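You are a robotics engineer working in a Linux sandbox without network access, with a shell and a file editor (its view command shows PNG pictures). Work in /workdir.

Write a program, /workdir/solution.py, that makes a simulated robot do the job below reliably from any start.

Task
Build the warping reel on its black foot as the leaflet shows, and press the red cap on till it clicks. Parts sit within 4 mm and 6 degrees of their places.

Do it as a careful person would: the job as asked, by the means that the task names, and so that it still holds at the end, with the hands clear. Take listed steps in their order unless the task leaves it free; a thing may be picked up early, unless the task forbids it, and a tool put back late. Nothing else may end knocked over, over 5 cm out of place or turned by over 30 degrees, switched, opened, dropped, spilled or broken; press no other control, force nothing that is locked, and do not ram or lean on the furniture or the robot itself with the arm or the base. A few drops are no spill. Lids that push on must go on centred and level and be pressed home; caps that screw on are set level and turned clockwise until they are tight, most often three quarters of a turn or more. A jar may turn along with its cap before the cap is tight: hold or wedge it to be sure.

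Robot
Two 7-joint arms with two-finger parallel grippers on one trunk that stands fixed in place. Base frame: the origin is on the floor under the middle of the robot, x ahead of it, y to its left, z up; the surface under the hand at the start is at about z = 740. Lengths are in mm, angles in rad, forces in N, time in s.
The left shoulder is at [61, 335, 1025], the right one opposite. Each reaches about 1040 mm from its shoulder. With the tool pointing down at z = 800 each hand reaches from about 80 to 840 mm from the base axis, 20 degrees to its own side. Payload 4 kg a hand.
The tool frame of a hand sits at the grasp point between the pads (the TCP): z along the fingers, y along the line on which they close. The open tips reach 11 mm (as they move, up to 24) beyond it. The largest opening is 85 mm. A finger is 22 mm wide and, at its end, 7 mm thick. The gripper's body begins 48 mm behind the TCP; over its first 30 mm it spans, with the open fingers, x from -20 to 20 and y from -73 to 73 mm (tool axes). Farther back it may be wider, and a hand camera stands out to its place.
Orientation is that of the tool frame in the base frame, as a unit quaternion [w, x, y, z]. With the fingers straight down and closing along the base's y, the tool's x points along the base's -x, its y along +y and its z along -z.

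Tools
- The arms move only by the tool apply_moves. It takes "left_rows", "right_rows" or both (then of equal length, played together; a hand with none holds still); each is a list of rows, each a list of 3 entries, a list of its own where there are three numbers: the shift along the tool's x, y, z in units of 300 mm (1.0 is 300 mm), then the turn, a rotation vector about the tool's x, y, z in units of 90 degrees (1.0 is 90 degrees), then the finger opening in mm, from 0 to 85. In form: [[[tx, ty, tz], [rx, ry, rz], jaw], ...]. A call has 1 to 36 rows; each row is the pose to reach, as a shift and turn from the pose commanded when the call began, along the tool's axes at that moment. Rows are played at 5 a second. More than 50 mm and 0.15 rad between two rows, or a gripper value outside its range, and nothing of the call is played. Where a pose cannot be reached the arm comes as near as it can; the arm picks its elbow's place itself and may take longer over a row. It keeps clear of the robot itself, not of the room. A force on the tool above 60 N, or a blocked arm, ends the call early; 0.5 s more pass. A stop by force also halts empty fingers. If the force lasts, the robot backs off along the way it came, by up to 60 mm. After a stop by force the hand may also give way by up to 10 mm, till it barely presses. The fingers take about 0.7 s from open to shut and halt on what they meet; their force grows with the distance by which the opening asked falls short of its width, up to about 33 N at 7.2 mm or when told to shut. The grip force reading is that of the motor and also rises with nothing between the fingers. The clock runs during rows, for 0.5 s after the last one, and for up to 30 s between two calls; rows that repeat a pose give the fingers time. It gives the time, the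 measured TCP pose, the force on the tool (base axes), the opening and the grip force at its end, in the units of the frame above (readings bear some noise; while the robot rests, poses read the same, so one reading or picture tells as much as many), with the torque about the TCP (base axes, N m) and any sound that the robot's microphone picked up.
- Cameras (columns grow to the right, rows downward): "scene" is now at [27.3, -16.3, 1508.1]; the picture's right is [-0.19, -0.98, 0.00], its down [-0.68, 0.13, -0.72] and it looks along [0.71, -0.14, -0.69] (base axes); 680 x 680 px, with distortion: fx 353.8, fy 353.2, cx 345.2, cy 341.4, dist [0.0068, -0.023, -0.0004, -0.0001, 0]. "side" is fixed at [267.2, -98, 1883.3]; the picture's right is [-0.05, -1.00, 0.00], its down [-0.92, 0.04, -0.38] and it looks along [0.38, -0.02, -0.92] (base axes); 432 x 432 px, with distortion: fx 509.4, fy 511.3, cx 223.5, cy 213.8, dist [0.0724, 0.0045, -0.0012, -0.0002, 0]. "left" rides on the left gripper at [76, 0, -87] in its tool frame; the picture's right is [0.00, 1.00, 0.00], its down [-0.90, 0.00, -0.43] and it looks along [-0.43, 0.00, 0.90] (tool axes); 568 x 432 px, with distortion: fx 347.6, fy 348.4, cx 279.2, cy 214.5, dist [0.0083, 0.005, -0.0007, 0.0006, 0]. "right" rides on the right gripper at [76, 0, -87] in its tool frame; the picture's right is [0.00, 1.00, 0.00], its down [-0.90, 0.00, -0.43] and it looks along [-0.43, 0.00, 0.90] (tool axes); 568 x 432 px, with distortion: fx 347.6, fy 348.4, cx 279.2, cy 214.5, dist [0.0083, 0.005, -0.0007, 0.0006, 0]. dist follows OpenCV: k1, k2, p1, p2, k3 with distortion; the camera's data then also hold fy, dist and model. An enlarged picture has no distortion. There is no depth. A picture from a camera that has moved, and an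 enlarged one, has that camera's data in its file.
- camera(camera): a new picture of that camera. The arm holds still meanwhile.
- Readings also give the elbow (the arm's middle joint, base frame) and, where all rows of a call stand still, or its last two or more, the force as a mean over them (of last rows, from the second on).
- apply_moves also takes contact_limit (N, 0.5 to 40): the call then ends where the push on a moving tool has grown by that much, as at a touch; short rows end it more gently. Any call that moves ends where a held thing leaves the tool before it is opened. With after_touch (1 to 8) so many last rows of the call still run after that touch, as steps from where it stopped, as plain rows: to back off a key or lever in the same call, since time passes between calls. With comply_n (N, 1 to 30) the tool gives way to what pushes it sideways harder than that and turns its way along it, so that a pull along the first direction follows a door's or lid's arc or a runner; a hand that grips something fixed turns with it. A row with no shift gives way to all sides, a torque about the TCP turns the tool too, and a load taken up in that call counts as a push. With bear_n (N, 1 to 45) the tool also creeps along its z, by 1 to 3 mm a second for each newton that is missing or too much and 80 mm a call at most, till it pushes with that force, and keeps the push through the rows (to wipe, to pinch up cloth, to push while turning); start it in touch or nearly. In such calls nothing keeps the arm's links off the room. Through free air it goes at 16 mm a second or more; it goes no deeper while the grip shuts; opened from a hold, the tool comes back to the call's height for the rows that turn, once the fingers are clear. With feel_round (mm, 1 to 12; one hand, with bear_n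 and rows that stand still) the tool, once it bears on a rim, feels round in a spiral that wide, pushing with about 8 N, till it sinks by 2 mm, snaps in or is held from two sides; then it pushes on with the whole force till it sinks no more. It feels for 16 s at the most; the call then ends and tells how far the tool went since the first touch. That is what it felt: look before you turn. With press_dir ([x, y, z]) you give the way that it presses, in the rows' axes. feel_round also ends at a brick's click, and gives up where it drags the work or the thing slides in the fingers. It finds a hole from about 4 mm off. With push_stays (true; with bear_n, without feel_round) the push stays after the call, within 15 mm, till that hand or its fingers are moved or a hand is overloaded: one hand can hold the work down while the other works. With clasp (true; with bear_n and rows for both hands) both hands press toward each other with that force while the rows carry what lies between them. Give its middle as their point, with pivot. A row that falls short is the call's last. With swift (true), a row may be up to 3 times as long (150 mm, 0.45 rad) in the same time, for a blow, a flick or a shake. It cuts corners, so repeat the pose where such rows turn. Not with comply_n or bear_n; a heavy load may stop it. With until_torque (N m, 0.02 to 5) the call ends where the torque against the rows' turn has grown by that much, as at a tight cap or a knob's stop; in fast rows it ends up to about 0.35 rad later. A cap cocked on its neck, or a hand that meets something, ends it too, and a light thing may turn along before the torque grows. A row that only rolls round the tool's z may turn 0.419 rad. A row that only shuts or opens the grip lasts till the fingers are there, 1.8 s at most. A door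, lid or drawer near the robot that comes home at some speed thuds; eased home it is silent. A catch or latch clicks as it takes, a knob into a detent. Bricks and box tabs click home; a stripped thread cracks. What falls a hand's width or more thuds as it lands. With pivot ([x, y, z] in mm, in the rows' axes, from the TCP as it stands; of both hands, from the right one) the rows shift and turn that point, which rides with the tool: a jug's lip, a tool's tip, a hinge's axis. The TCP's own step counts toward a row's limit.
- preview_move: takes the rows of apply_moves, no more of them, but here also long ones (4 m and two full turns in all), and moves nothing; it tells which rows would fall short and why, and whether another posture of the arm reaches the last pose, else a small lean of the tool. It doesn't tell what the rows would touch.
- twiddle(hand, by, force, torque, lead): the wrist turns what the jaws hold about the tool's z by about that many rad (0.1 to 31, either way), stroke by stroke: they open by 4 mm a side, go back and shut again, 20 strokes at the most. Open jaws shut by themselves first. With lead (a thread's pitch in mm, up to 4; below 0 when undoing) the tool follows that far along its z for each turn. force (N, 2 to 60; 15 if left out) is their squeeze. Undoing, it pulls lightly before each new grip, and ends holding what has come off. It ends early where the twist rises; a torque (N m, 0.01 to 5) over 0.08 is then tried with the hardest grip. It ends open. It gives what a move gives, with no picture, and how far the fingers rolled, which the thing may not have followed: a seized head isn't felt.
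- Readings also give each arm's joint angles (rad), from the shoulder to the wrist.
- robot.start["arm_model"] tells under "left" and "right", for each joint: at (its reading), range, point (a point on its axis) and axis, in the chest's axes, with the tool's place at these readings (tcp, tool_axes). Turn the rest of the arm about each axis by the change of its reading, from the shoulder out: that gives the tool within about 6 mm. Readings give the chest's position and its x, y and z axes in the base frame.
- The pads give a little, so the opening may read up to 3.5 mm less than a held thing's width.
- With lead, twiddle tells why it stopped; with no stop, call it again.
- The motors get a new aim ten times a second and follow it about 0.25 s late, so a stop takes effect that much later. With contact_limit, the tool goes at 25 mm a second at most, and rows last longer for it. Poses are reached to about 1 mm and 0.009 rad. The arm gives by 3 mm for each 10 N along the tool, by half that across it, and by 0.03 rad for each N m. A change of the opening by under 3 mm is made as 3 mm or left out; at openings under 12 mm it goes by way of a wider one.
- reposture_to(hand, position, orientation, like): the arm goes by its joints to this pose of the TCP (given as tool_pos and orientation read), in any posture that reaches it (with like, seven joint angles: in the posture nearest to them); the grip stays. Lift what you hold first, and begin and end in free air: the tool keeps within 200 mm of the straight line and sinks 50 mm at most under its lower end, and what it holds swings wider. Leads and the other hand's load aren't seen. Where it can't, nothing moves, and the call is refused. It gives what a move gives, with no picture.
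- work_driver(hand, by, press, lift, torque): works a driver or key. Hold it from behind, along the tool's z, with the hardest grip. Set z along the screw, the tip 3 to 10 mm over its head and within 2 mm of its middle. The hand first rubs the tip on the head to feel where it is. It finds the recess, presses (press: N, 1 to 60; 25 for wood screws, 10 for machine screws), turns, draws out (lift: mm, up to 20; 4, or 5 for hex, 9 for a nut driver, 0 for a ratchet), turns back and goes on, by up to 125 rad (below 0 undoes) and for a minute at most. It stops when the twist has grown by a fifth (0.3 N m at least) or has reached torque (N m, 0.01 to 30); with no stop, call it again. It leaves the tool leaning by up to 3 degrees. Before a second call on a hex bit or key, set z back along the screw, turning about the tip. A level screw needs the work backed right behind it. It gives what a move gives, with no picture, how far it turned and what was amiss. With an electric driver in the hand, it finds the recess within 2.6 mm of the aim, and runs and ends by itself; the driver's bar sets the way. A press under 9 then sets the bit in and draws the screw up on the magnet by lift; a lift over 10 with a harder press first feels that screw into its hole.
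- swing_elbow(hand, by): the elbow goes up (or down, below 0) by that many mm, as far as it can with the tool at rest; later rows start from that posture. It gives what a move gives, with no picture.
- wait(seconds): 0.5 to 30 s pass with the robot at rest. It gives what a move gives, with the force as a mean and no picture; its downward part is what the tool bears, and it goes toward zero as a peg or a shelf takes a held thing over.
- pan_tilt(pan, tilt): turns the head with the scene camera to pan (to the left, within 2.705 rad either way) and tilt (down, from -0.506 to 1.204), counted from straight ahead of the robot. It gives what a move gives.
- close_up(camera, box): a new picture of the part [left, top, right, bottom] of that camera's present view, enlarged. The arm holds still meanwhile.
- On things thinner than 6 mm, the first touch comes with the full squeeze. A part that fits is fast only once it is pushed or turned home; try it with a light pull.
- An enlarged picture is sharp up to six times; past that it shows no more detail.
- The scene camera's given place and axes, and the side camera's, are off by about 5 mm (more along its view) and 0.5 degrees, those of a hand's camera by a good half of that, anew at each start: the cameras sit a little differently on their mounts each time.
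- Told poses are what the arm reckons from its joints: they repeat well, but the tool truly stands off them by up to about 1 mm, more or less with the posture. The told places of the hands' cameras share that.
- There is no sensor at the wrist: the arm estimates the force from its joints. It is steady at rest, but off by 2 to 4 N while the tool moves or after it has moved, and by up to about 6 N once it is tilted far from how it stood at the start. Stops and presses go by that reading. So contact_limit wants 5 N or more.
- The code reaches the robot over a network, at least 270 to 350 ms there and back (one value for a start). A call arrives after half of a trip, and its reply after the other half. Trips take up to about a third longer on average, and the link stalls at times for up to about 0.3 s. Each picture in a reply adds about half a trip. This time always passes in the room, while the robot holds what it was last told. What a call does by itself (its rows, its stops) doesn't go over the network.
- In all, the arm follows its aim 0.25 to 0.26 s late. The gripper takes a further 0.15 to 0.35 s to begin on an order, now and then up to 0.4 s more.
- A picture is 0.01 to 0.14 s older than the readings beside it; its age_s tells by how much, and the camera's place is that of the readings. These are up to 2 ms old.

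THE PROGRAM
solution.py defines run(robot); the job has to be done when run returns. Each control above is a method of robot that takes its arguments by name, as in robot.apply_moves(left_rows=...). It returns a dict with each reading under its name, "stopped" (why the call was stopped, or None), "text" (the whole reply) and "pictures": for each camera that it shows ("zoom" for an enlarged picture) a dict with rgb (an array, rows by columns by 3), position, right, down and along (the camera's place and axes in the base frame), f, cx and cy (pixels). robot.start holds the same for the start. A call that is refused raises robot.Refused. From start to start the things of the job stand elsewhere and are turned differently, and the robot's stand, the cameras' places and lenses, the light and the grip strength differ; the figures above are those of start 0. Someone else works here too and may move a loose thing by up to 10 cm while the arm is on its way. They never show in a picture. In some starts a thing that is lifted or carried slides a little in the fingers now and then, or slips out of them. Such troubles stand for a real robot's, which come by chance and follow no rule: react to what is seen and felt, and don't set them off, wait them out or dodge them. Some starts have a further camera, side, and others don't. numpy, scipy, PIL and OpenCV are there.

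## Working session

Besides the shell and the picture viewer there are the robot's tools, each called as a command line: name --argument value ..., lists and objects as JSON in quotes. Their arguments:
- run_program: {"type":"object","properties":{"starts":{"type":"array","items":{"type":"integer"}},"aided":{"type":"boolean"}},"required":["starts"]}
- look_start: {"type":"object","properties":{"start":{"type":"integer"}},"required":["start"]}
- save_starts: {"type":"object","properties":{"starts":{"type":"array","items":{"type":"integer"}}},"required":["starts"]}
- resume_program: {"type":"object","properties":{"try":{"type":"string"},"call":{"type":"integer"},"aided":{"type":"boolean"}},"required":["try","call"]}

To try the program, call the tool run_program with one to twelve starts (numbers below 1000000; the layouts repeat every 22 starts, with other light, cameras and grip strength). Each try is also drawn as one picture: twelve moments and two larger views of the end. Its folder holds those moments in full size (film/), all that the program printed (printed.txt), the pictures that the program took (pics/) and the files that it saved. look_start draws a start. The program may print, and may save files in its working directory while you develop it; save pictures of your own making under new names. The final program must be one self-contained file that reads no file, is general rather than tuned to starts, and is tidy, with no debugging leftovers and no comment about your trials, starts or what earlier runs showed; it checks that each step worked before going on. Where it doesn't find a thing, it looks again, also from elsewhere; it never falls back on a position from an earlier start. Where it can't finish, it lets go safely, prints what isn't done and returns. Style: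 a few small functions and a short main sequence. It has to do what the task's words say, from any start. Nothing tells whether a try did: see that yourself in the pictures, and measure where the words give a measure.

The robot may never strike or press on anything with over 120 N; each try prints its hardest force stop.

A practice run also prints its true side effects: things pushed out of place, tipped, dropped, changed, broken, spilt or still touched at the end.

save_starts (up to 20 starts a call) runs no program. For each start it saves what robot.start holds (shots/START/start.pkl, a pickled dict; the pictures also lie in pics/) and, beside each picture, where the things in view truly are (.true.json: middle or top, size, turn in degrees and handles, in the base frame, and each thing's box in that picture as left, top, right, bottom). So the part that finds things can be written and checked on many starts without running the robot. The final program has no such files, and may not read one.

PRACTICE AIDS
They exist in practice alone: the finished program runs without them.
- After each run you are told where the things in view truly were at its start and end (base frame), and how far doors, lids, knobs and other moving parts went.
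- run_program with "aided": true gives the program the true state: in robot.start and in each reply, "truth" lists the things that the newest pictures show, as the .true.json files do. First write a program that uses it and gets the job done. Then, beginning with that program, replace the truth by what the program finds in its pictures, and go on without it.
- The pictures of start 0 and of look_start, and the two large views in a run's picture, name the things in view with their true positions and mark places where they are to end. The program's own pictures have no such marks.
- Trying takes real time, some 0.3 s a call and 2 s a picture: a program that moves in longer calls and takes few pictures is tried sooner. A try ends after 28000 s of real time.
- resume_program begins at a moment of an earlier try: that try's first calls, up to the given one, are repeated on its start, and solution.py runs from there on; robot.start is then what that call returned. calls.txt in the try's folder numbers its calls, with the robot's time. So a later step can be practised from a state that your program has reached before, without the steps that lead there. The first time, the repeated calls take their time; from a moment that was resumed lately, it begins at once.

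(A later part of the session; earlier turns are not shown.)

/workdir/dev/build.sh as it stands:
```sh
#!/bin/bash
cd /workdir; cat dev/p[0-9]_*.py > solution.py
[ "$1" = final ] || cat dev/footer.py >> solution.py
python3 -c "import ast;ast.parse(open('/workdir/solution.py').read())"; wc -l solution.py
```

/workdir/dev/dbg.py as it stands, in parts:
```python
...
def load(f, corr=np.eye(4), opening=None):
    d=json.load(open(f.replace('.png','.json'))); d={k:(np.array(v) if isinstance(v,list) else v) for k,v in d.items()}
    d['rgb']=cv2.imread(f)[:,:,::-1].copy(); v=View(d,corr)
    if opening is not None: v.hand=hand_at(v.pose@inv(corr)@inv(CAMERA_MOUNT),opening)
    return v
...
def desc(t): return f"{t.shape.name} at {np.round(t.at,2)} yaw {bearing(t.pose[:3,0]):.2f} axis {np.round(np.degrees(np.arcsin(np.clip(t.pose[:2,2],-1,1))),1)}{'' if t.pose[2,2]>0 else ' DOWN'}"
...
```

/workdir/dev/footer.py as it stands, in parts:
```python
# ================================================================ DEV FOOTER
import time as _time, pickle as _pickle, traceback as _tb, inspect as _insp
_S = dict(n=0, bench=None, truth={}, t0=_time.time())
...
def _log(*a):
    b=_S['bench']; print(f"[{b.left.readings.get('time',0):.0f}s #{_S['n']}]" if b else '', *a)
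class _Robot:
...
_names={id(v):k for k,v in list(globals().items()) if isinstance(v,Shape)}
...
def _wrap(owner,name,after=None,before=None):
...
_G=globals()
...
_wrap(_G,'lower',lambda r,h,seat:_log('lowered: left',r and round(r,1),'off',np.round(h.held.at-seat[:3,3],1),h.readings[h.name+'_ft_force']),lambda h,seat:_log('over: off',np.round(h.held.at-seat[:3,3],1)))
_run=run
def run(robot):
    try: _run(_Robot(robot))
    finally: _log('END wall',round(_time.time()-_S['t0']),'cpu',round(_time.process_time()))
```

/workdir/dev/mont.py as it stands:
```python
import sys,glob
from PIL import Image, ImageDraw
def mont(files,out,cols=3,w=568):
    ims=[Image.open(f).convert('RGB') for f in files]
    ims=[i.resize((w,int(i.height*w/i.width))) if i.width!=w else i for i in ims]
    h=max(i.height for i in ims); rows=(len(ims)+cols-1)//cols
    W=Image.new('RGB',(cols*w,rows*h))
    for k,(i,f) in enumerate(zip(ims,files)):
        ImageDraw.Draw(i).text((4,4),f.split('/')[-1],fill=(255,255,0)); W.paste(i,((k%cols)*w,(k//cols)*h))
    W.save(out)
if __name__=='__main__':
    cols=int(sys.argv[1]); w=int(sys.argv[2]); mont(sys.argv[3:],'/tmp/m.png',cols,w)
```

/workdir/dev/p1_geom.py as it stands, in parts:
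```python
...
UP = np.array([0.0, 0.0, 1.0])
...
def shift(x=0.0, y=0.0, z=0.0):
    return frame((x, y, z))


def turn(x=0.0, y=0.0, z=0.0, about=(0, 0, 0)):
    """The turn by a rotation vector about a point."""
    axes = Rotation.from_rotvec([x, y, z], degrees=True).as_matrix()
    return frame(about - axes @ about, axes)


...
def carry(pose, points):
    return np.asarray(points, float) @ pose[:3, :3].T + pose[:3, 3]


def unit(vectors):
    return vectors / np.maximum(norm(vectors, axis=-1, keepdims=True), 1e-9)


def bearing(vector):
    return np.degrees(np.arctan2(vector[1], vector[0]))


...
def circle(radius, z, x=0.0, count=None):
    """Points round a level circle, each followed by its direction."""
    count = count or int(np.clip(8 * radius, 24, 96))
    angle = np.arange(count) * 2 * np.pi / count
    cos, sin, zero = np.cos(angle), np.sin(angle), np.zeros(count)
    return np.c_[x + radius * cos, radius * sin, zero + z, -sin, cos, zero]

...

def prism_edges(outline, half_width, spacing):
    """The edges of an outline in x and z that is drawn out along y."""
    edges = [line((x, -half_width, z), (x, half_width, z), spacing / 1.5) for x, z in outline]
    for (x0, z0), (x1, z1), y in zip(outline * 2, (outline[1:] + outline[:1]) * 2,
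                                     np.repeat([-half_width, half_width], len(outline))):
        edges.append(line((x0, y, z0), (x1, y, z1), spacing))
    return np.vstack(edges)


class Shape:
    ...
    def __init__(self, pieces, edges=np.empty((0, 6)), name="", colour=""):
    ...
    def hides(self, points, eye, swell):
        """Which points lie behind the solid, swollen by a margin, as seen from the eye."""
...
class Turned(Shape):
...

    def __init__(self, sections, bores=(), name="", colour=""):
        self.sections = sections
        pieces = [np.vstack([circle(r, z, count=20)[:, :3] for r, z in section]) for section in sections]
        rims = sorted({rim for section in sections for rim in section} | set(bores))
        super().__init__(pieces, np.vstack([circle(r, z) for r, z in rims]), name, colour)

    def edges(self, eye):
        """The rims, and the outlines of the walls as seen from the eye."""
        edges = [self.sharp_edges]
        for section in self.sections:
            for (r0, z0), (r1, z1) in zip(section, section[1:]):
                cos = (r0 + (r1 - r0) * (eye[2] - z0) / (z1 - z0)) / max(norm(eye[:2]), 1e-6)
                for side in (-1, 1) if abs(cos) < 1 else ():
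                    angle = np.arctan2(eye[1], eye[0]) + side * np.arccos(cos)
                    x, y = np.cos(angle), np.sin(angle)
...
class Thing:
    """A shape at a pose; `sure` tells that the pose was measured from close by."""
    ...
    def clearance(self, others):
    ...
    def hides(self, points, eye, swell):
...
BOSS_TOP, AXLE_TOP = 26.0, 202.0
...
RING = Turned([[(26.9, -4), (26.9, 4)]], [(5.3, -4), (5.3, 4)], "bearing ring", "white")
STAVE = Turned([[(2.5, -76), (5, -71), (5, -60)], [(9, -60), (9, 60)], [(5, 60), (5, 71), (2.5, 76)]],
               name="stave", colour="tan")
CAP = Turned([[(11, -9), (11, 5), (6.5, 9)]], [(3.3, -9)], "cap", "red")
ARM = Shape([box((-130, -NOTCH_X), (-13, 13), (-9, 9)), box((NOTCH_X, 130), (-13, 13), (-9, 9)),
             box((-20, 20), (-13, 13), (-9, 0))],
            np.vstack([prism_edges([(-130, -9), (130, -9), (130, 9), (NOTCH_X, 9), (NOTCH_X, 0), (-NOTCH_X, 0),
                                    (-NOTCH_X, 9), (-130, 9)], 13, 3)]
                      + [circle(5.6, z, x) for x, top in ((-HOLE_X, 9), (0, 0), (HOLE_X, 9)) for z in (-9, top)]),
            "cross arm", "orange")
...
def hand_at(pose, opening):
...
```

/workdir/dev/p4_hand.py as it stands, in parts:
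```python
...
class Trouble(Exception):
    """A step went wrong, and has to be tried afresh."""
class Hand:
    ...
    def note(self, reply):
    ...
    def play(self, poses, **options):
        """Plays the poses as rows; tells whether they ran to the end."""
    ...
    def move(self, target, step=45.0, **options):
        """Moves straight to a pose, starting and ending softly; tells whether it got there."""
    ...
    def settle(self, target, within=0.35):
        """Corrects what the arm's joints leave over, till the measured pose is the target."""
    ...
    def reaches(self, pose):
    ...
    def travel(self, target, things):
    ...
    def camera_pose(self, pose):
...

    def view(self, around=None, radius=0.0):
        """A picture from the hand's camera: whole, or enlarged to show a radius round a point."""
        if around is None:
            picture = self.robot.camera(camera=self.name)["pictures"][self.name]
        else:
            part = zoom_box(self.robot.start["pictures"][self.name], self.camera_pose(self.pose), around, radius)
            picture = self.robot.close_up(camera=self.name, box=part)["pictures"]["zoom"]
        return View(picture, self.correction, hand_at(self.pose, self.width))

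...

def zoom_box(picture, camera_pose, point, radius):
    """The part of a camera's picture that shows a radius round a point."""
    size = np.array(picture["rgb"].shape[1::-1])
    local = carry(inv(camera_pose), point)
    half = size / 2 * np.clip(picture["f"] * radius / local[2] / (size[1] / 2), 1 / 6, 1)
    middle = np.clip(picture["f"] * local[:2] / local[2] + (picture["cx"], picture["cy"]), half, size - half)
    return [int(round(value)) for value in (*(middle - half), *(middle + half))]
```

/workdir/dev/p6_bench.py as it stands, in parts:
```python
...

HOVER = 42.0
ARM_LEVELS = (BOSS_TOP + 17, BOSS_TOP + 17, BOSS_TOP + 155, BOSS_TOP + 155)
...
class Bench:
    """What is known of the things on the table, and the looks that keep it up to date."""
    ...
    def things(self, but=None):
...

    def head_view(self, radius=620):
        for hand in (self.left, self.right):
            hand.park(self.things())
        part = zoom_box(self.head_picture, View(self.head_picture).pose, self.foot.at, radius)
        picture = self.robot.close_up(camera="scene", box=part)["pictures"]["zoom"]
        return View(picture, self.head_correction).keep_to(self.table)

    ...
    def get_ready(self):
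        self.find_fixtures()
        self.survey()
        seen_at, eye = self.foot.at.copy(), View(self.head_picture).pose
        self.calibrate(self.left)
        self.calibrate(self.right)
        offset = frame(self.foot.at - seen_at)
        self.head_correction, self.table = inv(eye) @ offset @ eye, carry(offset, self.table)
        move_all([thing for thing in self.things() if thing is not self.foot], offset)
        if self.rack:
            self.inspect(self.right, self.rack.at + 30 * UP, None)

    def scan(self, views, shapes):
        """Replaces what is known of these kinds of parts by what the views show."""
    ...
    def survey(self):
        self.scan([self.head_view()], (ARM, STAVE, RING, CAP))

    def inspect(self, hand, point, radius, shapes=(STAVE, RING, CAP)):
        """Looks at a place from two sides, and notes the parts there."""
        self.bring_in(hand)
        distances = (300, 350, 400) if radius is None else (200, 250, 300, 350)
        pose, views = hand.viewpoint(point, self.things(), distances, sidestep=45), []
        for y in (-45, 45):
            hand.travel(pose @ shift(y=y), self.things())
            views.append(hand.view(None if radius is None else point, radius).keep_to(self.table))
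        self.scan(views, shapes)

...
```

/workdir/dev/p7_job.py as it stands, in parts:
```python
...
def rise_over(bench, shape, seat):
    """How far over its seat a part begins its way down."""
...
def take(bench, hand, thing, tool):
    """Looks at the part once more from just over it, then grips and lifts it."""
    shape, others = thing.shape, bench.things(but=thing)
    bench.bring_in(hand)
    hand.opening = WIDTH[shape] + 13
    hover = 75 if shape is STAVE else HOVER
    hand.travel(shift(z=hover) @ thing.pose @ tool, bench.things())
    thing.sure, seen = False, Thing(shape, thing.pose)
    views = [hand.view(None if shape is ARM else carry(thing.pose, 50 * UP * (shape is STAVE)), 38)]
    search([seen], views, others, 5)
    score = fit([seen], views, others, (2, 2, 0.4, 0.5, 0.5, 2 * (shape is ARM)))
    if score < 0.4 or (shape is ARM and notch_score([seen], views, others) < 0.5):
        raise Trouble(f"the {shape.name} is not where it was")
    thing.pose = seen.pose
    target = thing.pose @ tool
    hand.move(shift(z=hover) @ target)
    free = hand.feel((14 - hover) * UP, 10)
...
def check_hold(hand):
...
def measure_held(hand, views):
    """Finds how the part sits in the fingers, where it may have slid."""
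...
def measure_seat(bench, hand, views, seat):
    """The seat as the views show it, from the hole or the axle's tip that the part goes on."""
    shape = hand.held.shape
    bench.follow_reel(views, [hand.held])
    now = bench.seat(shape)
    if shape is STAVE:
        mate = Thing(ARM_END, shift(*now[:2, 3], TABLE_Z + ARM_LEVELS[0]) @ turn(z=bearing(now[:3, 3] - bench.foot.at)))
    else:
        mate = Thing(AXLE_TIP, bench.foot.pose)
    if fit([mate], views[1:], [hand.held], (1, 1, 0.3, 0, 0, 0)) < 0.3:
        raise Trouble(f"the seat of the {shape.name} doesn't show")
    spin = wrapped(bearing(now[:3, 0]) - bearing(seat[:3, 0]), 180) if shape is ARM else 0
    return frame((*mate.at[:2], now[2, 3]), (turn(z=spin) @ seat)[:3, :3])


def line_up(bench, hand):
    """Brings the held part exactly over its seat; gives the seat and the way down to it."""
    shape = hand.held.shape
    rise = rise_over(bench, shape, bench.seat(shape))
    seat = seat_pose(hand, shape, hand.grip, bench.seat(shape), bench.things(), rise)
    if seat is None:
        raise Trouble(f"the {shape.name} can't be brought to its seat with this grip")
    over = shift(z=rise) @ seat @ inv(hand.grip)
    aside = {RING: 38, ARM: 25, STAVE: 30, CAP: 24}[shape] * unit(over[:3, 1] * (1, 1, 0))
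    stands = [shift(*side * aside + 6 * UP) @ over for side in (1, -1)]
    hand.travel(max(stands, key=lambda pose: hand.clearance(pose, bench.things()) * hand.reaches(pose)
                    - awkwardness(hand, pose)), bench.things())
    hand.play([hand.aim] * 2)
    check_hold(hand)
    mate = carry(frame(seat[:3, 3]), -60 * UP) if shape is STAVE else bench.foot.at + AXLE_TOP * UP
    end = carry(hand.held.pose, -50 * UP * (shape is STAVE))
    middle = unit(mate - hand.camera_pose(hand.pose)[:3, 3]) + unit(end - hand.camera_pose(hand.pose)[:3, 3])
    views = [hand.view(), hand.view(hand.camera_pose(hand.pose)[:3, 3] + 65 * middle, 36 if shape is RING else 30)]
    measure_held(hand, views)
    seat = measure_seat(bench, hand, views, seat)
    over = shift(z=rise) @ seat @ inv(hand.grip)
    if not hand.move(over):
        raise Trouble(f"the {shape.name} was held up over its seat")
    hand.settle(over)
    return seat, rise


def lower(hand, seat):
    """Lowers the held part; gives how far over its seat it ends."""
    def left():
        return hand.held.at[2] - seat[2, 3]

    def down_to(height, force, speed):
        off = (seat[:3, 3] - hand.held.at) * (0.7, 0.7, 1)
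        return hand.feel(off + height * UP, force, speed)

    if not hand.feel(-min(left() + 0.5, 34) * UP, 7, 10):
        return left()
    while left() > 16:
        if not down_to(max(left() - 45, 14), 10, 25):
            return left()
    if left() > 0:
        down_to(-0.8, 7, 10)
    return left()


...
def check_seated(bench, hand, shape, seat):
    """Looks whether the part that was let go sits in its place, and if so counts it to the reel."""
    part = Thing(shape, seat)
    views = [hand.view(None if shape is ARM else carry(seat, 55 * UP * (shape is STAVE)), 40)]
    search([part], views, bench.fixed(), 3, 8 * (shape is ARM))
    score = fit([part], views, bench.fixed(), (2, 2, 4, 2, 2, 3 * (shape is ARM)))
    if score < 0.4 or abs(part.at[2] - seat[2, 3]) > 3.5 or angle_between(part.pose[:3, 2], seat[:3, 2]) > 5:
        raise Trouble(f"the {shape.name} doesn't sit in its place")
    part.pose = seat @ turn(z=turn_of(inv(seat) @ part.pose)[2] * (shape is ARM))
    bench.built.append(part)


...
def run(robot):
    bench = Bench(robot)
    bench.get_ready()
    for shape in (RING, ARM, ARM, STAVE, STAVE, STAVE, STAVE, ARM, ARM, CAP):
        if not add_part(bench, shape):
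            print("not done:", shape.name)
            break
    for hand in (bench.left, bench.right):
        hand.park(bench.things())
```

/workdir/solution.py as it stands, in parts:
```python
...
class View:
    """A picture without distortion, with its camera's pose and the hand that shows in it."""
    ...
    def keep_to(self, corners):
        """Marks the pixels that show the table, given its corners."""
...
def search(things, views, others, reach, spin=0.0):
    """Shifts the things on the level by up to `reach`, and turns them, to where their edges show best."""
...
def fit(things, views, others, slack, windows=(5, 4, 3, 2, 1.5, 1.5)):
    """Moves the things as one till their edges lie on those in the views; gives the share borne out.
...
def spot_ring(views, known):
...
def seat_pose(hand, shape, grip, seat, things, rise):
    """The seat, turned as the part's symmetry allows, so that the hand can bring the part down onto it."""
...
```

View /tmp/m.png

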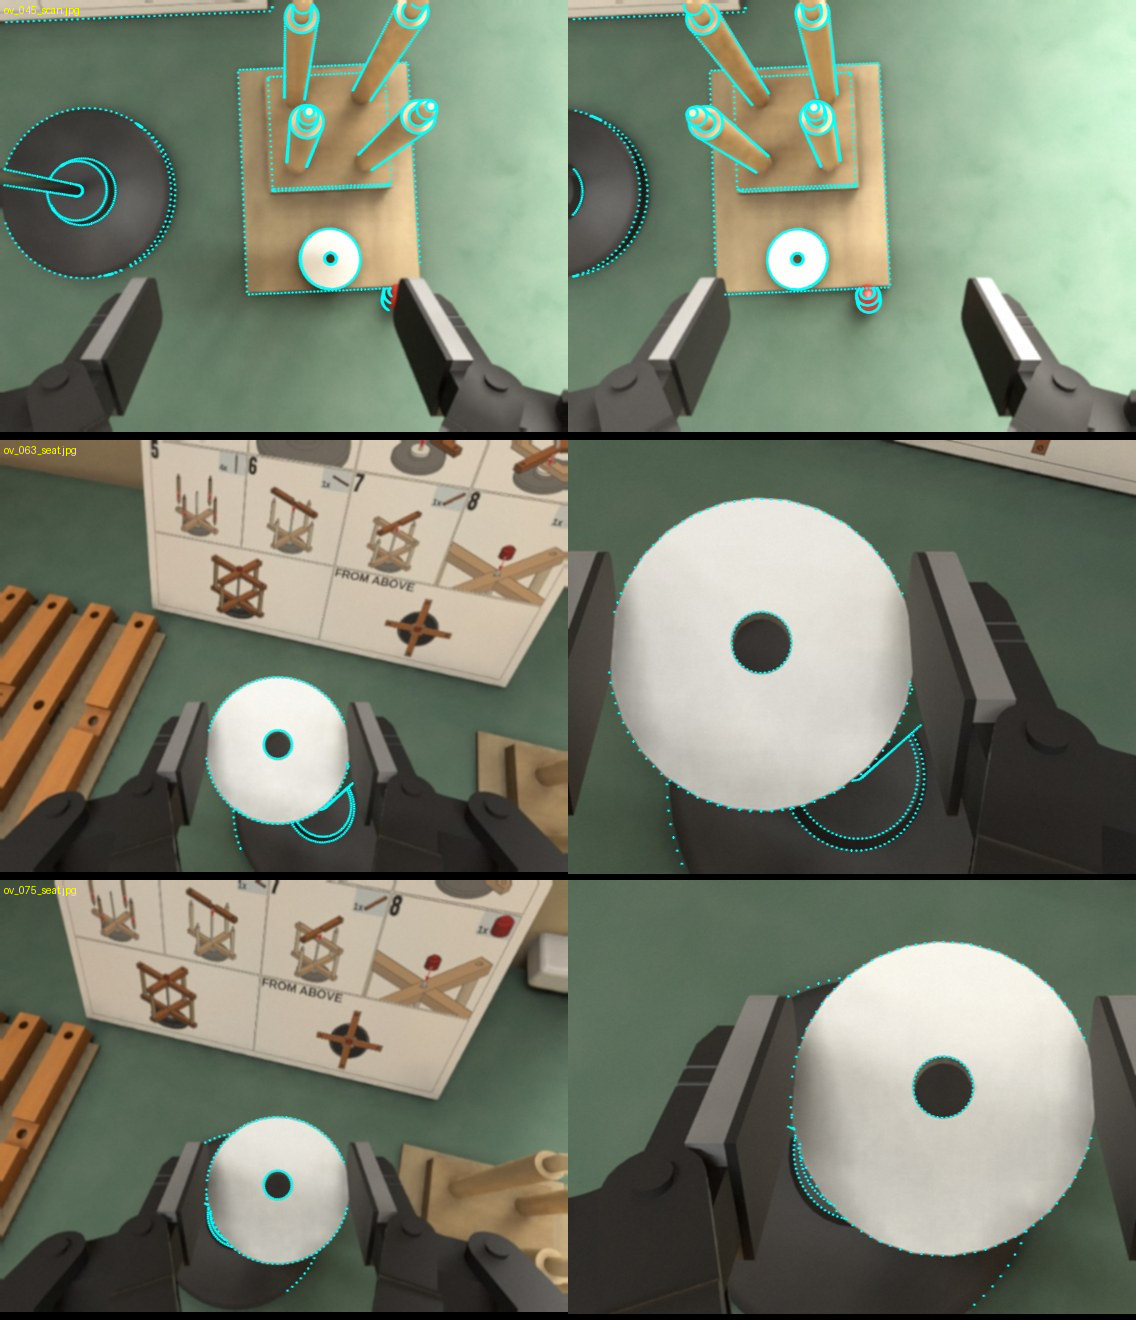

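```bash
cd /workdir/dev && python3 - <<'EOF'
import re
def sub(f,a,b,n=1):
    s=open(f).read(); assert s.count(a)>=1,(f,a); open(f,'w').write(s.replace(a,b) if n==0 else s.replace(a,b,n))
sub('p1_geom.py','''    def __init__(self, sections, bores=(), name="", colour=""):
        self.sections = sections
        pieces = [np.vstack([circle(r, z, count=20)[:, :3] for r, z in section]) for section in sections]
        rims = sorted({rim for section in sections for rim in section} | set(bores))
        super().__init__(pieces, np.vstack([circle(r, z) for r, z in rims]), name, colour)

    def edges(self, eye):
        """The rims, and the outlines of the walls as seen from the eye."""
        edges = [self.sharp_edges]
''','''    def __init__(self, sections, bores=(), name="", colour=""):
        self.sections, self.bores = sections, [circle(r, z) for r, z in bores]
        pieces = [np.vstack([circle(r, z, count=20)[:, :3] for r, z in section]) for section in sections]
        rims = sorted({rim for section in sections for rim in section})
        super().__init__(pieces, np.vstack([circle(r, z) for r, z in rims]), name, colour)

    def edges(self, eye):
        """The rims and the walls' outlines as seen from the eye. Moulded parts show only their bores and outlines."""
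        rims = self.sharp_edges
        for way in (-0.2, 0.2) if self.bores else ():
            x, y, z = (rims[:, :3] + way * unit(rims[:, :3] - eye)).T
            rims = rims[np.hypot(x, y) > np.interp(z, *np.transpose(self.sections[0])[::-1], left=0, right=0)]
        edges = [rims, *self.bores]
''')
sub('p1_geom.py','''def prism_edges(''','''def ball(centre, radius):
    return centre + radius * np.vstack([np.eye(3), -np.eye(3)])


def prism_edges(''')
sub('p4_hand.py','''    def view(self, around=None, radius=0.0):
        """A picture from the hand's camera: whole, or enlarged to show a radius round a point."""
        if around is None:''','''    def view(self, points=None):
        """A picture from the hand's camera: whole, or enlarged to show some points."""
        if points is None:''')
sub('p4_hand.py','self.camera_pose(self.pose), around, radius)','self.camera_pose(self.pose), points)')
sub('p4_hand.py','''def zoom_box(picture, camera_pose, point, radius):
    """The part of a camera's picture that shows a radius round a point."""
    size = np.array(picture["rgb"].shape[1::-1])
    local = carry(inv(camera_pose), point)
    half = size / 2 * np.clip(picture["f"] * radius / local[2] / (size[1] / 2), 1 / 6, 1)
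    middle = np.clip(picture["f"] * local[:2] / local[2] + (picture["cx"], picture["cy"]), half, size - half)
''','''def zoom_box(picture, camera_pose, points):
    """The part of a camera's picture that shows these points."""
    size, local = np.array(picture["rgb"].shape[1::-1]), carry(inv(camera_pose), points)
    pixels = picture["f"] * local[:, :2] / np.maximum(local[:, 2:], 1) + (picture["cx"], picture["cy"])
    half = size / 2 * np.clip((np.ptp(pixels, axis=0) / size).max(), 1 / 6, 1)
    middle = np.clip((pixels.min(0) + pixels.max(0)) / 2, half, size - half)
''')
sub('p6_bench.py','View(self.head_picture).pose, self.foot.at, radius)','View(self.head_picture).pose, points)')
sub('p6_bench.py','def head_view(self, radius=620):','def head_view(self, points):')
sub('p6_bench.py','self.scan([self.head_view()], (ARM, STAVE, RING, CAP))','self.scan([self.head_view(ball(self.foot.at * (1, 0, 1) - (0, 30, 0), 620))], (ARM, STAVE, RING, CAP))')
sub('p6_bench.py','self.inspect(self.right, self.rack.at + 30 * UP, None)','self.inspect(self.right, carry(self.rack.pose, (39, 0, 70)), None, [STAVE])')
sub('p6_bench.py','radius, shapes=(STAVE, RING, CAP)):','radius, shapes):')
sub('p6_bench.py','hand.view(None if radius is None else point, radius)','hand.view(radius and ball(point, radius))')
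sub('p7_job.py','hand.view(None if shape is ARM else carry(thing.pose, 50 * UP * (shape is STAVE)), 38)','hand.view(None if shape is ARM else ball(carry(thing.pose, 50 * UP * (shape is STAVE)), 38))')
sub('p7_job.py','hand.view(None if shape is ARM else carry(seat, 55 * UP * (shape is STAVE)), 40)','hand.view(None if shape is ARM else ball(carry(seat, 55 * UP * (shape is STAVE)), 40))')
s=open('p7_job.py').read()
a=s.index('def line_up('); b=s.index('def lower(')
s=s[:a]+'''def stand_by(bench, hand, over, mate):
    """A pose close to the one over the seat, from which the camera sees the place that the held part goes on."""
    heading, around = bearing(over[:3, 1]) + 90, mate + circle(11, 0, count=8)[:, :3]
    for way, swing in product((22, 30, 38, 46, 56, 68), (180, 90, -90, 135, -135)):
        pose = shift(*carry(turn(z=heading + swing), (way, 0, 6))) @ over
        hiders = [*hand_at(pose, hand.width), Thing(hand.held.shape, pose @ hand.grip)]
        if (not any(thing.hides(around, hand.camera_pose(pose)[:3, 3], 1).any() for thing in hiders)
                and hand.reaches(pose) and hand.clearance(pose, bench.things()) > 6):
            return pose
    raise Trouble(f"there is no place from which to see the seat of the {hand.held.shape.name}")


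def line_up(bench, hand):
    """Brings the held part exactly over its seat; gives the seat and the way down to it."""
    shape = hand.held.shape
    rise = rise_over(bench, shape, bench.seat(shape))
    seat = seat_pose(hand, shape, hand.grip, bench.seat(shape), bench.things(), rise)
    if seat is None:
        raise Trouble(f"the {shape.name} can't be brought to its seat with this grip")
    mate = seat[:3, 3] - 60 * UP if shape is STAVE else bench.foot.at + (AXLE_TOP - 6) * UP
    hand.travel(stand_by(bench, hand, shift(z=rise) @ seat @ inv(hand.grip), mate), bench.things())
    hand.play([hand.aim] * 2)
    check_hold(hand)
    views = [hand.view(), hand.view(np.vstack([ball(mate, 16), ball(hand.held.at, 32 if shape is RING else 20)]))]
    measure_held(hand, views)
    seat = measure_seat(bench, hand, views, seat)
    over = shift(z=rise) @ seat @ inv(hand.grip)
    if not hand.move(over):
        raise Trouble(f"the {shape.name} was held up over its seat")
    hand.settle(over)
    return seat, rise


'''+s[b:]
s=s.replace('''    if fit([mate], views[1:], [hand.held], (1, 1, 0.3, 0, 0, 0)) < 0.3:''','''    search([mate], views[1:], [hand.held], 4)
    if fit([mate], views[1:], [hand.held], (1, 1, 0.3, 0, 0, 0)) < 0.3:''')
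open('p7_job.py','w').write(s)

# footer: save and restore the bench between parts
s=open('footer.py').read()
s=s.replace("_run=run\n",'''def _save(r,b,shape):
    T=lambda t:t and (_names[id(t.shape)],t.pose.copy(),t.sure)
    small=lambda p:{k:(np.zeros(v.shape,np.uint8) if k=='rgb' else v) for k,v in p.items()}
    st={k:v for k,v in b.robot.start.items() if k not in ('pictures','truth')}; st['pictures']={k:small(v) for k,v in b.robot.start['pictures'].items()}
    b.left.note(b.robot.wait(seconds=0.5))
    d=dict(start=st,head=small(b.head_picture),hc=b.head_correction,table=b.table,foot=T(b.foot),leaflet=T(b.leaflet),rack=T(b.rack),built=[T(t) for t in b.built],loose=[T(t) for t in b.loose],
           hands={h.name:(h.aim,h.opening,h.correction) for h in (b.left,b.right)},n=_S['n'])
    import zlib; open(f"bench_{_S['n']}.z",'wb').write(zlib.compress(_pickle.dumps(d))); _log('SAVED',len(b.built),'built')
if _SAVE:
    _wrap(_G,'add_part',lambda r,b,shape:r and _save(r,b,shape)); _wrap(Bench,'get_ready',lambda r,b:_save(r,b,None))
if _STATE:
    import zlib,base64
    _D=_pickle.loads(zlib.decompress(base64.b64decode(_STATE))); _S['n']=_D['n']
    def _T(t):
        if not t: return None
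        x=Thing(_G[t[0]],t[1]); x.sure=t[2]; return x
    def _restore(b):
        b.head_picture,b.head_correction,b.table=_D['head'],_D['hc'],_D['table']
        b.foot,b.leaflet,b.rack=_T(_D['foot']),_T(_D['leaflet']),_T(_D['rack']); b.built=[_T(t) for t in _D['built']]; b.loose=[_T(t) for t in _D['loose']]
        for h in (b.left,b.right): h.aim,h.opening,h.correction=_D['hands'][h.name]
    Bench.get_ready=_restore
    ORDER=ORDER[len(_D['built']):]
_run=run
''').replace("    try: _run(_Robot(robot))","    r=_Robot(robot)\n    if _STATE: r.start={**_D['start'],**{k:v for k,v in robot.start.items() if k!='pictures'}}\n    try: _run(r)")
s=s.replace("import time as _time","_SAVE=__SAVE__; _STATE='__STATE__'\nimport time as _time")
open('footer.py','w').write(s)
sub('p7_job.py','for shape in (RING, ARM, ARM, STAVE, STAVE, STAVE, STAVE, ARM, ARM, CAP):','for shape in ORDER:')
sub('p6_bench.py','HOVER = 42.0','ORDER = (RING, ARM, ARM, STAVE, STAVE, STAVE, STAVE, ARM, ARM, CAP)\nHOVER = 42.0')
open('build.sh','w').write('''#!/bin/bash
# build.sh [final | nosave | path/to/bench_N.z]
cd /workdir; cat dev/p[0-9]_*.py > solution.py
if [ "$1" != final ]; then python3 - "$1" <<'E' >> solution.py
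import sys,base64,os
a=sys.argv[1]; st=base64.b64encode(open(a,'rb').read()).decode() if os.path.isfile(a) else ''
print(open('dev/footer.py').read().replace('__SAVE__',str(a!='nosave')).replace('__STATE__',st))
E
fi
python3 -c "import ast;ast.parse(open('/workdir/solution.py').read())"; wc -l solution.py
''')
EOF
cat >> dbg.py <<'EOF'
import pickle, os
def state(f):
    """load a st_*.pkl: returns dict with Things and Views"""
    d=pickle.load(open(f,'rb')); G=globals()
    def T(t):
        if not t: return None
        x=Thing(G[t[0]],t[1].copy()); x.sure=len(t)>2 and t[2]; return x
    views=[]
    js=sorted(glob.glob(os.path.dirname(f)+'/pics/*.json'))
    for call,corr,hand in d['views']:
        best=None
        for j in js:
            m=json.load(open(j)); e=np.abs(np.array(list(m['position'])+[m['f'],m['cx'],m['cy']])-call).sum()
            if best is None or e<best[0]: best=(e,j)
        v=load(best[1].replace('.json','.png'),corr); v.file=best[1]
        if hand: v.hand=hand_at(hand[0],hand[1])
        if d['table'] is not None: v.keep_to(d['table'])
        views.append(v)
    d['views']=views
    for k in ('foot','leaflet','rack','thing'): d[k]=T(d.get(k))
    for k in ('built','loose'): d[k]=[T(t) for t in d[k]]
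    d['held']={n:T(h[1]) for n,h in d['hands'].items()}
    d['fixed']=[t for t in [d['foot'],d['leaflet'],d['rack']]+d['built'] if t]
    return d
EOF
cat > /tmp/t5.py <<'EOF'
exec(open('/workdir/dev/env.py').read())
for n in (63,67,71,75):
    d=state(f'/workdir/runs/005_start0/st_0{n}_held.pkl'); h=d['held']['right']; views=d['views']; hp=d['hands']['right'][0]
    print(n,desc(h))
    for a in (0,-7,7):
        g=Thing(RING,turn(*a*hp[:3,1],about=carry(hp,(0,0,12)))@h.pose); search([g],views,[],5); s=fit([g],views,[],(2,2,2,3,3,0)); print('  ',a,desc(g),round(s,3))
d=state('/workdir/runs/005_start0/st_045_scan.pkl'); print([desc(t) for t in spot_ring(d['views'],d['fixed'])])
d=state('/workdir/runs/005_start0/st_049_take.pkl'); g=d['thing']; print(desc(g)); print(fit([g],d['views'],d['fixed'],(2,2,2,5,5,0)),desc(g))
print([(t['name'],t.get('middle') or t.get('top')) for t in d['truth']] if isinstance(d['truth'],list) else d['truth'])
EOF
python3 /tmp/t5.py
```

```text
63 bearing ring at [ 683.11 -100.78  959.69] yaw 29.82 axis [ 0. -0.]
   0 bearing ring at [ 683.55 -100.93  958.62] yaw 29.91 axis [-6.2 -1.7] 0.94
   -7 bearing ring at [ 683.53 -100.93  958.67] yaw 29.90 axis [-6.  -1.7] 0.94
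   7 bearing ring at [ 683.56 -100.93  958.58] yaw 29.92 axis [-6.4 -1.8] 0.94
67 bearing ring at [682.4  -99.5  959.33] yaw 29.88 axis [ 0.2 -0.1]
   0 bearing ring at [682.63 -99.98 958.49] yaw 29.89 axis [-2.1 -0.7] 0.934
   -7 bearing ring at [682.61 -99.99 958.54] yaw 29.89 axis [-1.8 -0.6] 0.933
   7 bearing ring at [682.64 -99.98 958.44] yaw 29.90 axis [-2.4 -0.8] 0.934
71 bearing ring at [ 682.85 -100.35  958.85] yaw 29.79 axis [-0.1  0. ]
   0 bearing ring at [ 682.64 -100.17  958.92] yaw 29.80 axis [0.2 0.3] 0.936
   -7 bearing ring at [ 682.63 -100.17  958.97] yaw 29.77 axis [0.4 0.4] 0.936
   7 bearing ring at [ 682.65 -100.17  958.87] yaw 29.80 axis [-0.1  0.2] 0.936
75 bearing ring at [ 702.91 -173.74  959.46] yaw 29.95 axis [0.  0.2]
   0 bearing ring at [ 702.8  -173.87  959.42] yaw 29.95 axis [ 0.3 -0. ] 0.933
   -7 bearing ring at [ 702.79 -173.88  959.47] yaw 29.97 axis [0.5 0. ] 0.933
   7 bearing ring at [ 702.81 -173.87  959.37] yaw 29.93 axis [ 0.  -0.1] 0.933
['bearing ring at [ 623.01 -357.37  750.56] yaw 0.01 axis [-3.   1.4]']
bearing ring at [ 623.1  -357.13  749.9 ] yaw 0.11 axis [ 6.8 -1.9]
0.9377688127338512 bearing ring at [ 623.22 -357.16  748.38] yaw 0.01 axis [ 0.3 -0.2]
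[('reel foot', None), ('cross arm', None), ('cross arm', None), ('cross arm', None), ('cross arm', None), ('reel stave', None), ('reel stave', None), ('reel stave', None), ('reel stave', None), ('white bearing ring', None), ('red end cap', None), ('stave rack', None), ('blue towel', None), ('warping reel leaflet', None)]
```

```bash
cd /workdir && python3 - <<'EOF'
import pickle
d=pickle.load(open('runs/005_start0/st_049_take.pkl','rb'))
for t in d['truth']: print(t)
d=pickle.load(open('runs/005_start0/st_045_scan.pkl','rb'))
for t in d['truth']: print({k:v for k,v in t.items() if 'box' not in k})
EOF
dev/build.sh
```

```text
{'name': 'reel foot', 'centre': [694.0, -137.0, 841.0], 'size': [156.0, 156.0, 202.0], 'yaw': -45.0, 'tilt': 0, 'foot_top_z': [740.0, 942.0]}
{'name': 'cross arm', 'centre': [712.0, 102.0, 755.0], 'size': [260.0, 26.0, 18.0], 'yaw': 1.0, 'tilt': 0, 'foot_top_z': [746.0, 764.0]}
{'name': 'cross arm', 'centre': [711.0, 158.0, 755.0], 'size': [260.0, 26.0, 18.0], 'yaw': 1.0, 'tilt': 180, 'foot_top_z': [746.0, 764.0]}
{'name': 'cross arm', 'centre': [710.0, 214.0, 755.0], 'size': [260.0, 26.0, 18.0], 'yaw': 1.0, 'tilt': 0, 'foot_top_z': [746.0, 764.0]}
{'name': 'cross arm', 'centre': [709.0, 270.0, 755.0], 'size': [260.0, 26.0, 18.0], 'yaw': 1.0, 'tilt': 180, 'foot_top_z': [746.0, 764.0]}
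{'name': 'reel stave', 'centre': [710.0, -330.0, 824.0], 'size': [18.0, 18.0, 152.0], 'yaw': -90.0, 'tilt': 0, 'foot_top_z': [748.0, 900.0]}
{'name': 'reel stave', 'centre': [710.0, -390.0, 824.0], 'size': [18.0, 18.0, 152.0], 'yaw': -90.0, 'tilt': 0, 'foot_top_z': [748.0, 900.0]}
{'name': 'reel stave', 'centre': [768.0, -330.0, 824.0], 'size': [18.0, 18.0, 152.0], 'yaw': -90.0, 'tilt': 0, 'foot_top_z': [748.0, 900.0]}
{'name': 'reel stave', 'centre': [768.0, -390.0, 824.0], 'size': [18.0, 18.0, 152.0], 'yaw': -90.0, 'tilt': 0, 'foot_top_z': [748.0, 900.0]}
{'name': 'white bearing ring', 'centre': [624.0, -357.0, 750.0], 'size': [54.0, 54.0, 8.0], 'yaw': 104.0, 'tilt': 0, 'foot_top_z': [746.0, 754.0]}
{'name': 'red end cap', 'centre': [585.0, -419.0, 752.0], 'size': [22.0, 22.0, 18.0], 'yaw': -33.0, 'tilt': 19, 'foot_top_z': [739.0, 765.0]}
{'name': 'stave rack', 'centre': [700.0, -360.0, 752.0], 'size': [160.0, 210.0, 24.0], 'yaw': -90.0, 'tilt': 0, 'foot_top_z': [740.0, 764.0]}
{'name': 'blue towel', 'centre': [640.0, 467.0, 766.0], 'corners': [[582.0, 539.0, 742.0], [584.0, 380.0, 749.0], [709.0, 433.0, 744.0], [712.0, 552.0, 755.0]], 'top_z': 815.0, 'own_corners': [[584.0, 380.0, 749.0], [617.0, 435.0, 741.0], [675.0, 550.0, 741.0], [580.0, 430.0, 754.0]], 'lies_open': 0.16}
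{'name': 'warping reel leaflet', 'centre': [960.0, -100.0, 873.0], 'size': [420.0, 193.0, 265.0], 'yaw': -90.0, 'tilt': 0, 'foot_top_z': [740.0, 1005.0]}
{'name': 'reel foot', 'centre': [694.0, -137.0, 841.0], 'size': [156.0, 156.0, 202.0], 'yaw': -45.0, 'tilt': 0, 'foot_top_z': [740.0, 942.0]}
{'name': 'cross arm', 'centre': [712.0, 102.0, 755.0], 'size': [260.0, 26.0, 18.0], 'yaw': 1.0, 'tilt': 0, 'foot_top_z': [746.0, 764.0]}
{'name': 'cross arm', 'centre': [711.0, 158.0, 755.0], 'size': [260.0, 26.0, 18.0], 'yaw': 1.0, 'tilt': 180, 'foot_top_z': [746.0, 764.0]}
{'name': 'cross arm', 'centre': [710.0, 214.0, 755.0], 'size': [260.0, 26.0, 18.0], 'yaw': 1.0, 'tilt': 0, 'foot_top_z': [746.0, 764.0]}
{'name': 'cross arm', 'centre': [709.0, 270.0, 755.0], 'size': [260.0, 26.0, 18.0], 'yaw': 1.0, 'tilt': 180, 'foot_top_z': [746.0, 764.0]}
{'name': 'reel stave', 'centre': [710.0, -330.0, 824.0], 'size': [18.0, 18.0, 152.0], 'yaw': -90.0, 'tilt': 0, 'foot_top_z': [748.0, 900.0]}
{'name': 'reel stave', 'centre': [710.0, -390.0, 824.0], 'size': [18.0, 18.0, 152.0], 'yaw': -90.0, 'tilt': 0, 'foot_top_z': [748.0, 900.0]}
{'name': 'reel stave', 'centre': [768.0, -330.0, 824.0], 'size': [18.0, 18.0, 152.0], 'yaw': -90.0, 'tilt': 0, 'foot_top_z': [748.0, 900.0]}
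{'name': 'reel stave', 'centre': [768.0, -390.0, 824.0], 'size': [18.0, 18.0, 152.0], 'yaw': -90.0, 'tilt': 0, 'foot_top_z': [748.0, 900.0]}
{'name': 'white bearing ring', 'centre': [624.0, -357.0, 750.0], 'size': [54.0, 54.0, 8.0], 'yaw': 104.0, 'tilt': 0, 'foot_top_z': [746.0, 754.0]}
{'name': 'red end cap', 'centre': [585.0, -419.0, 752.0], 'size': [22.0, 22.0, 18.0], 'yaw': -33.0, 'tilt': 19, 'foot_top_z': [739.0, 765.0]}
{'name': 'stave rack', 'centre': [700.0, -360.0, 752.0], 'size': [160.0, 210.0, 24.0], 'yaw': -90.0, 'tilt': 0, 'foot_top_z': [740.0, 764.0]}
{'name': 'blue towel', 'centre': [640.0, 467.0, 766.0], 'corners': [[582.0, 539.0, 742.0], [584.0, 380.0, 749.0], [709.0, 433.0, 744.0], [712.0, 552.0, 755.0]], 'top_z': 815.0, 'own_corners': [[584.0, 380.0, 749.0], [617.0, 435.0, 741.0], [675.0, 550.0, 741.0], [580.0, 430.0, 754.0]], 'lies_open': 0.16}
1379 solution.py
```

run_program --starts '[0]' --aided true

```text
start 0: the program ran to its end; ended at 117 s after 54 calls; force stops 0; side effects: none; picture: runs/006_start0/film.png
truly, at the start (base frame, mm): reel foot middle [694.0, -137.0, 841.0], turned -45.0 degrees; cross arm middle [712.0, 102.0, 755.0], turned 1.0 degrees; cross arm middle [711.0, 158.0, 755.0], turned 1.0 degrees; cross arm middle [710.0, 214.0, 755.0], turned 1.0 degrees; cross arm middle [709.0, 270.0, 755.0], turned 1.0 degrees; reel stave middle [710.0, -330.0, 824.0], turned -90.0 degrees; reel stave middle [710.0, -390.0, 824.0], turned -90.0 degrees; reel stave middle [768.0, -330.0, 824.0], turned -90.0 degrees; reel stave middle [768.0, -390.0, 824.0], turned -90.0 degrees; white bearing ring middle [624.0, -357.0, 750.0], turned 104.0 degrees; red end cap middle [585.0, -419.0, 752.0], turned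 -33.0 degrees; arm board middle [710.0, 186.0, 743.0], turned -89.0 degrees
truly, at the end (base frame, mm): reel foot middle [694.0, -137.0, 841.0], turned -45.0 degrees; cross arm middle [712.0, 102.0, 755.0], turned 1.0 degrees; cross arm middle [711.0, 158.0, 755.0], turned 1.0 degrees; cross arm middle [710.0, 214.0, 755.0], turned 1.0 degrees; cross arm middle [709.0, 270.0, 755.0], turned 1.0 degrees; reel stave middle [710.0, -330.0, 824.0], turned -90.0 degrees; reel stave middle [710.0, -390.0, 824.0], turned -90.0 degrees; reel stave middle [768.0, -330.0, 824.0], turned -90.0 degrees; reel stave middle [768.0, -390.0, 824.0], turned -90.0 degrees; white bearing ring middle [624.0, -357.0, 750.0], turned 104.0 degrees; red end cap middle [585.0, -419.0, 752.0], turned -33.0 degrees; blue towel middle [640.0, 467.0, 766.0], its own corners [[584.0, 380.0, 749.0], [617.0, 435.0, 741.0], [675.0, 550.0, 741.0], [580.0, 430.0, 754.0]], 16% lying open
False 0.71
[30s #9]       cross arm [702.9, 94.3, 755.0] yaw 0.5 lean [0.0, -0.0] False 0.79
[30s #9]       cross arm [702.2, 149.5, 755.0] yaw 0.4 lean [-0.0, -0.0] DOWN False 0.82
[30s #9]       cross arm [701.1, 204.4, 755.0] yaw 0.4 lean [0.0, 0.0] False 0.79
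[30s #9]       cross arm [701.0, 259.7, 755.0] yaw 0.3 lean [-0.0, -0.0] DOWN False 0.82
[30s #9]       rack [689.0, -364.9, 740.0] yaw -1.3 lean [0.0, -0.0] False 0.79
[40s #13]    fit calibrate foot [692.4, -136.5, 742.3] yaw -0.0 lean [0.0, 0.0] 0.74
[40s #13]    fit calibrate foot [692.3, -136.8, 742.5] yaw -0.0 lean [-0.1, 0.3] 0.73
[45s #16]    fit calibrate foot [692.7, -137.2, 741.1] yaw 0.0 lean [-0.0, 0.0] 0.73
[45s #16]    fit calibrate foot [692.7, -137.5, 741.4] yaw -0.0 lean [0.2, 0.2] 0.73
[50s #19]    fit calibrate foot [693.4, -136.8, 743.7] yaw 0.0 lean [0.0, 0.0] 0.83
[50s #19]    fit calibrate foot [693.3, -137.4, 743.0] yaw -0.0 lean [0.2, 0.3] 0.85
[56s #23]    fit calibrate foot [694.4, -136.3, 743.2] yaw -0.0 lean [0.0, 0.0] 0.76
[56s #23]    fit calibrate foot [694.2, -136.4, 742.9] yaw 0.0 lean [0.3, 0.0] 0.77
[56s #23] calib left [1.56 0.43 2.87] [ 0.14 -0.23  0.04] foot [693.8, -137.7, 740.0] yaw 0.0 lean [0.0, 0.0]
[73s #30]    fit calibrate foot [691.9, -137.4, 738.0] yaw 0.0 lean [-0.0, 0.0] 0.68
[73s #30]    fit calibrate foot [692.3, -137.7, 737.9] yaw 0.0 lean [-0.5, 0.1] 0.69
[76s #33]    fit calibrate foot [692.0, -137.1, 739.3] yaw 0.0 lean [-0.0, 0.0] 0.69
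[76s #33]    fit calibrate foot [693.3, -136.5, 737.6] yaw -0.0 lean [-0.4, -0.2] 0.71
[81s #36]    fit calibrate foot [691.3, -137.7, 739.6] yaw -0.0 lean [-0.0, 0.0] 0.8
[81s #36]    fit calibrate foot [691.9, -138.0, 738.7] yaw 0.0 lean [-0.3, 0.1] 0.81
[86s #39]    fit calibrate foot [693.5, -137.1, 736.2] yaw 0.0 lean [0.0, 0.0] 0.71
[86s #39]    fit calibrate foot [693.5, -137.3, 736.2] yaw 0.0 lean [-0.2, 0.3] 0.71
[86s #39] calib right [ 0.87 -2.73 -1.89] [-0.2  -0.19  0.03] foot [693.0, -137.0, 740.0] yaw 0.0 lean [0.0, 0.0]
[93s #44] scan 2 ['stave']
[93s #44]       rack [699.6, -360.3, 740.0] yaw 180.0 lean [0.0, 0.0] False 0.51
[97s #45] SAVED 0 built
[103s #50] scan 2 ['bearing ring']
[103s #50]       bearing ring [622.7, -356.5, 752.1] yaw -0.4 lean [-9.3, -2.9] True 0.93
the bearing ring can't be taken as it lies
the bearing ring can't be taken as it lies
the bearing ring can't be taken as it lies
the bearing ring can't be taken as it lies
not done: bearing ring
[117s #54] END wall 126 cpu 13
```

```bash
cd /workdir/runs/006_start0 && ls; python3 ../../dev/mont.py 1 1136 ov_044_scan.jpg ov_050_scan.jpg
```

```text
bench_45.z
calls.txt
film
film.png
ov_009_scan.jpg
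ov_013_calibrate.jpg
ov_016_calibrate.jpg
ov_019_calibrate.jpg
ov_023_calibrate.jpg
ov_030_calibrate.jpg
ov_033_calibrate.jpg
ov_036_calibrate.jpg
ov_039_calibrate.jpg
ov_044_scan.jpg
ov_050_scan.jpg
pics
printed.txt
solution.py
st_009_scan.pkl
st_013_calibrate.pkl
st_016_calibrate.pkl
st_019_calibrate.pkl
st_023_calibrate.pkl
st_030_calibrate.pkl
st_033_calibrate.pkl
st_036_calibrate.pkl
st_039_calibrate.pkl
st_044_scan.pkl
st_050_scan.pkl
```

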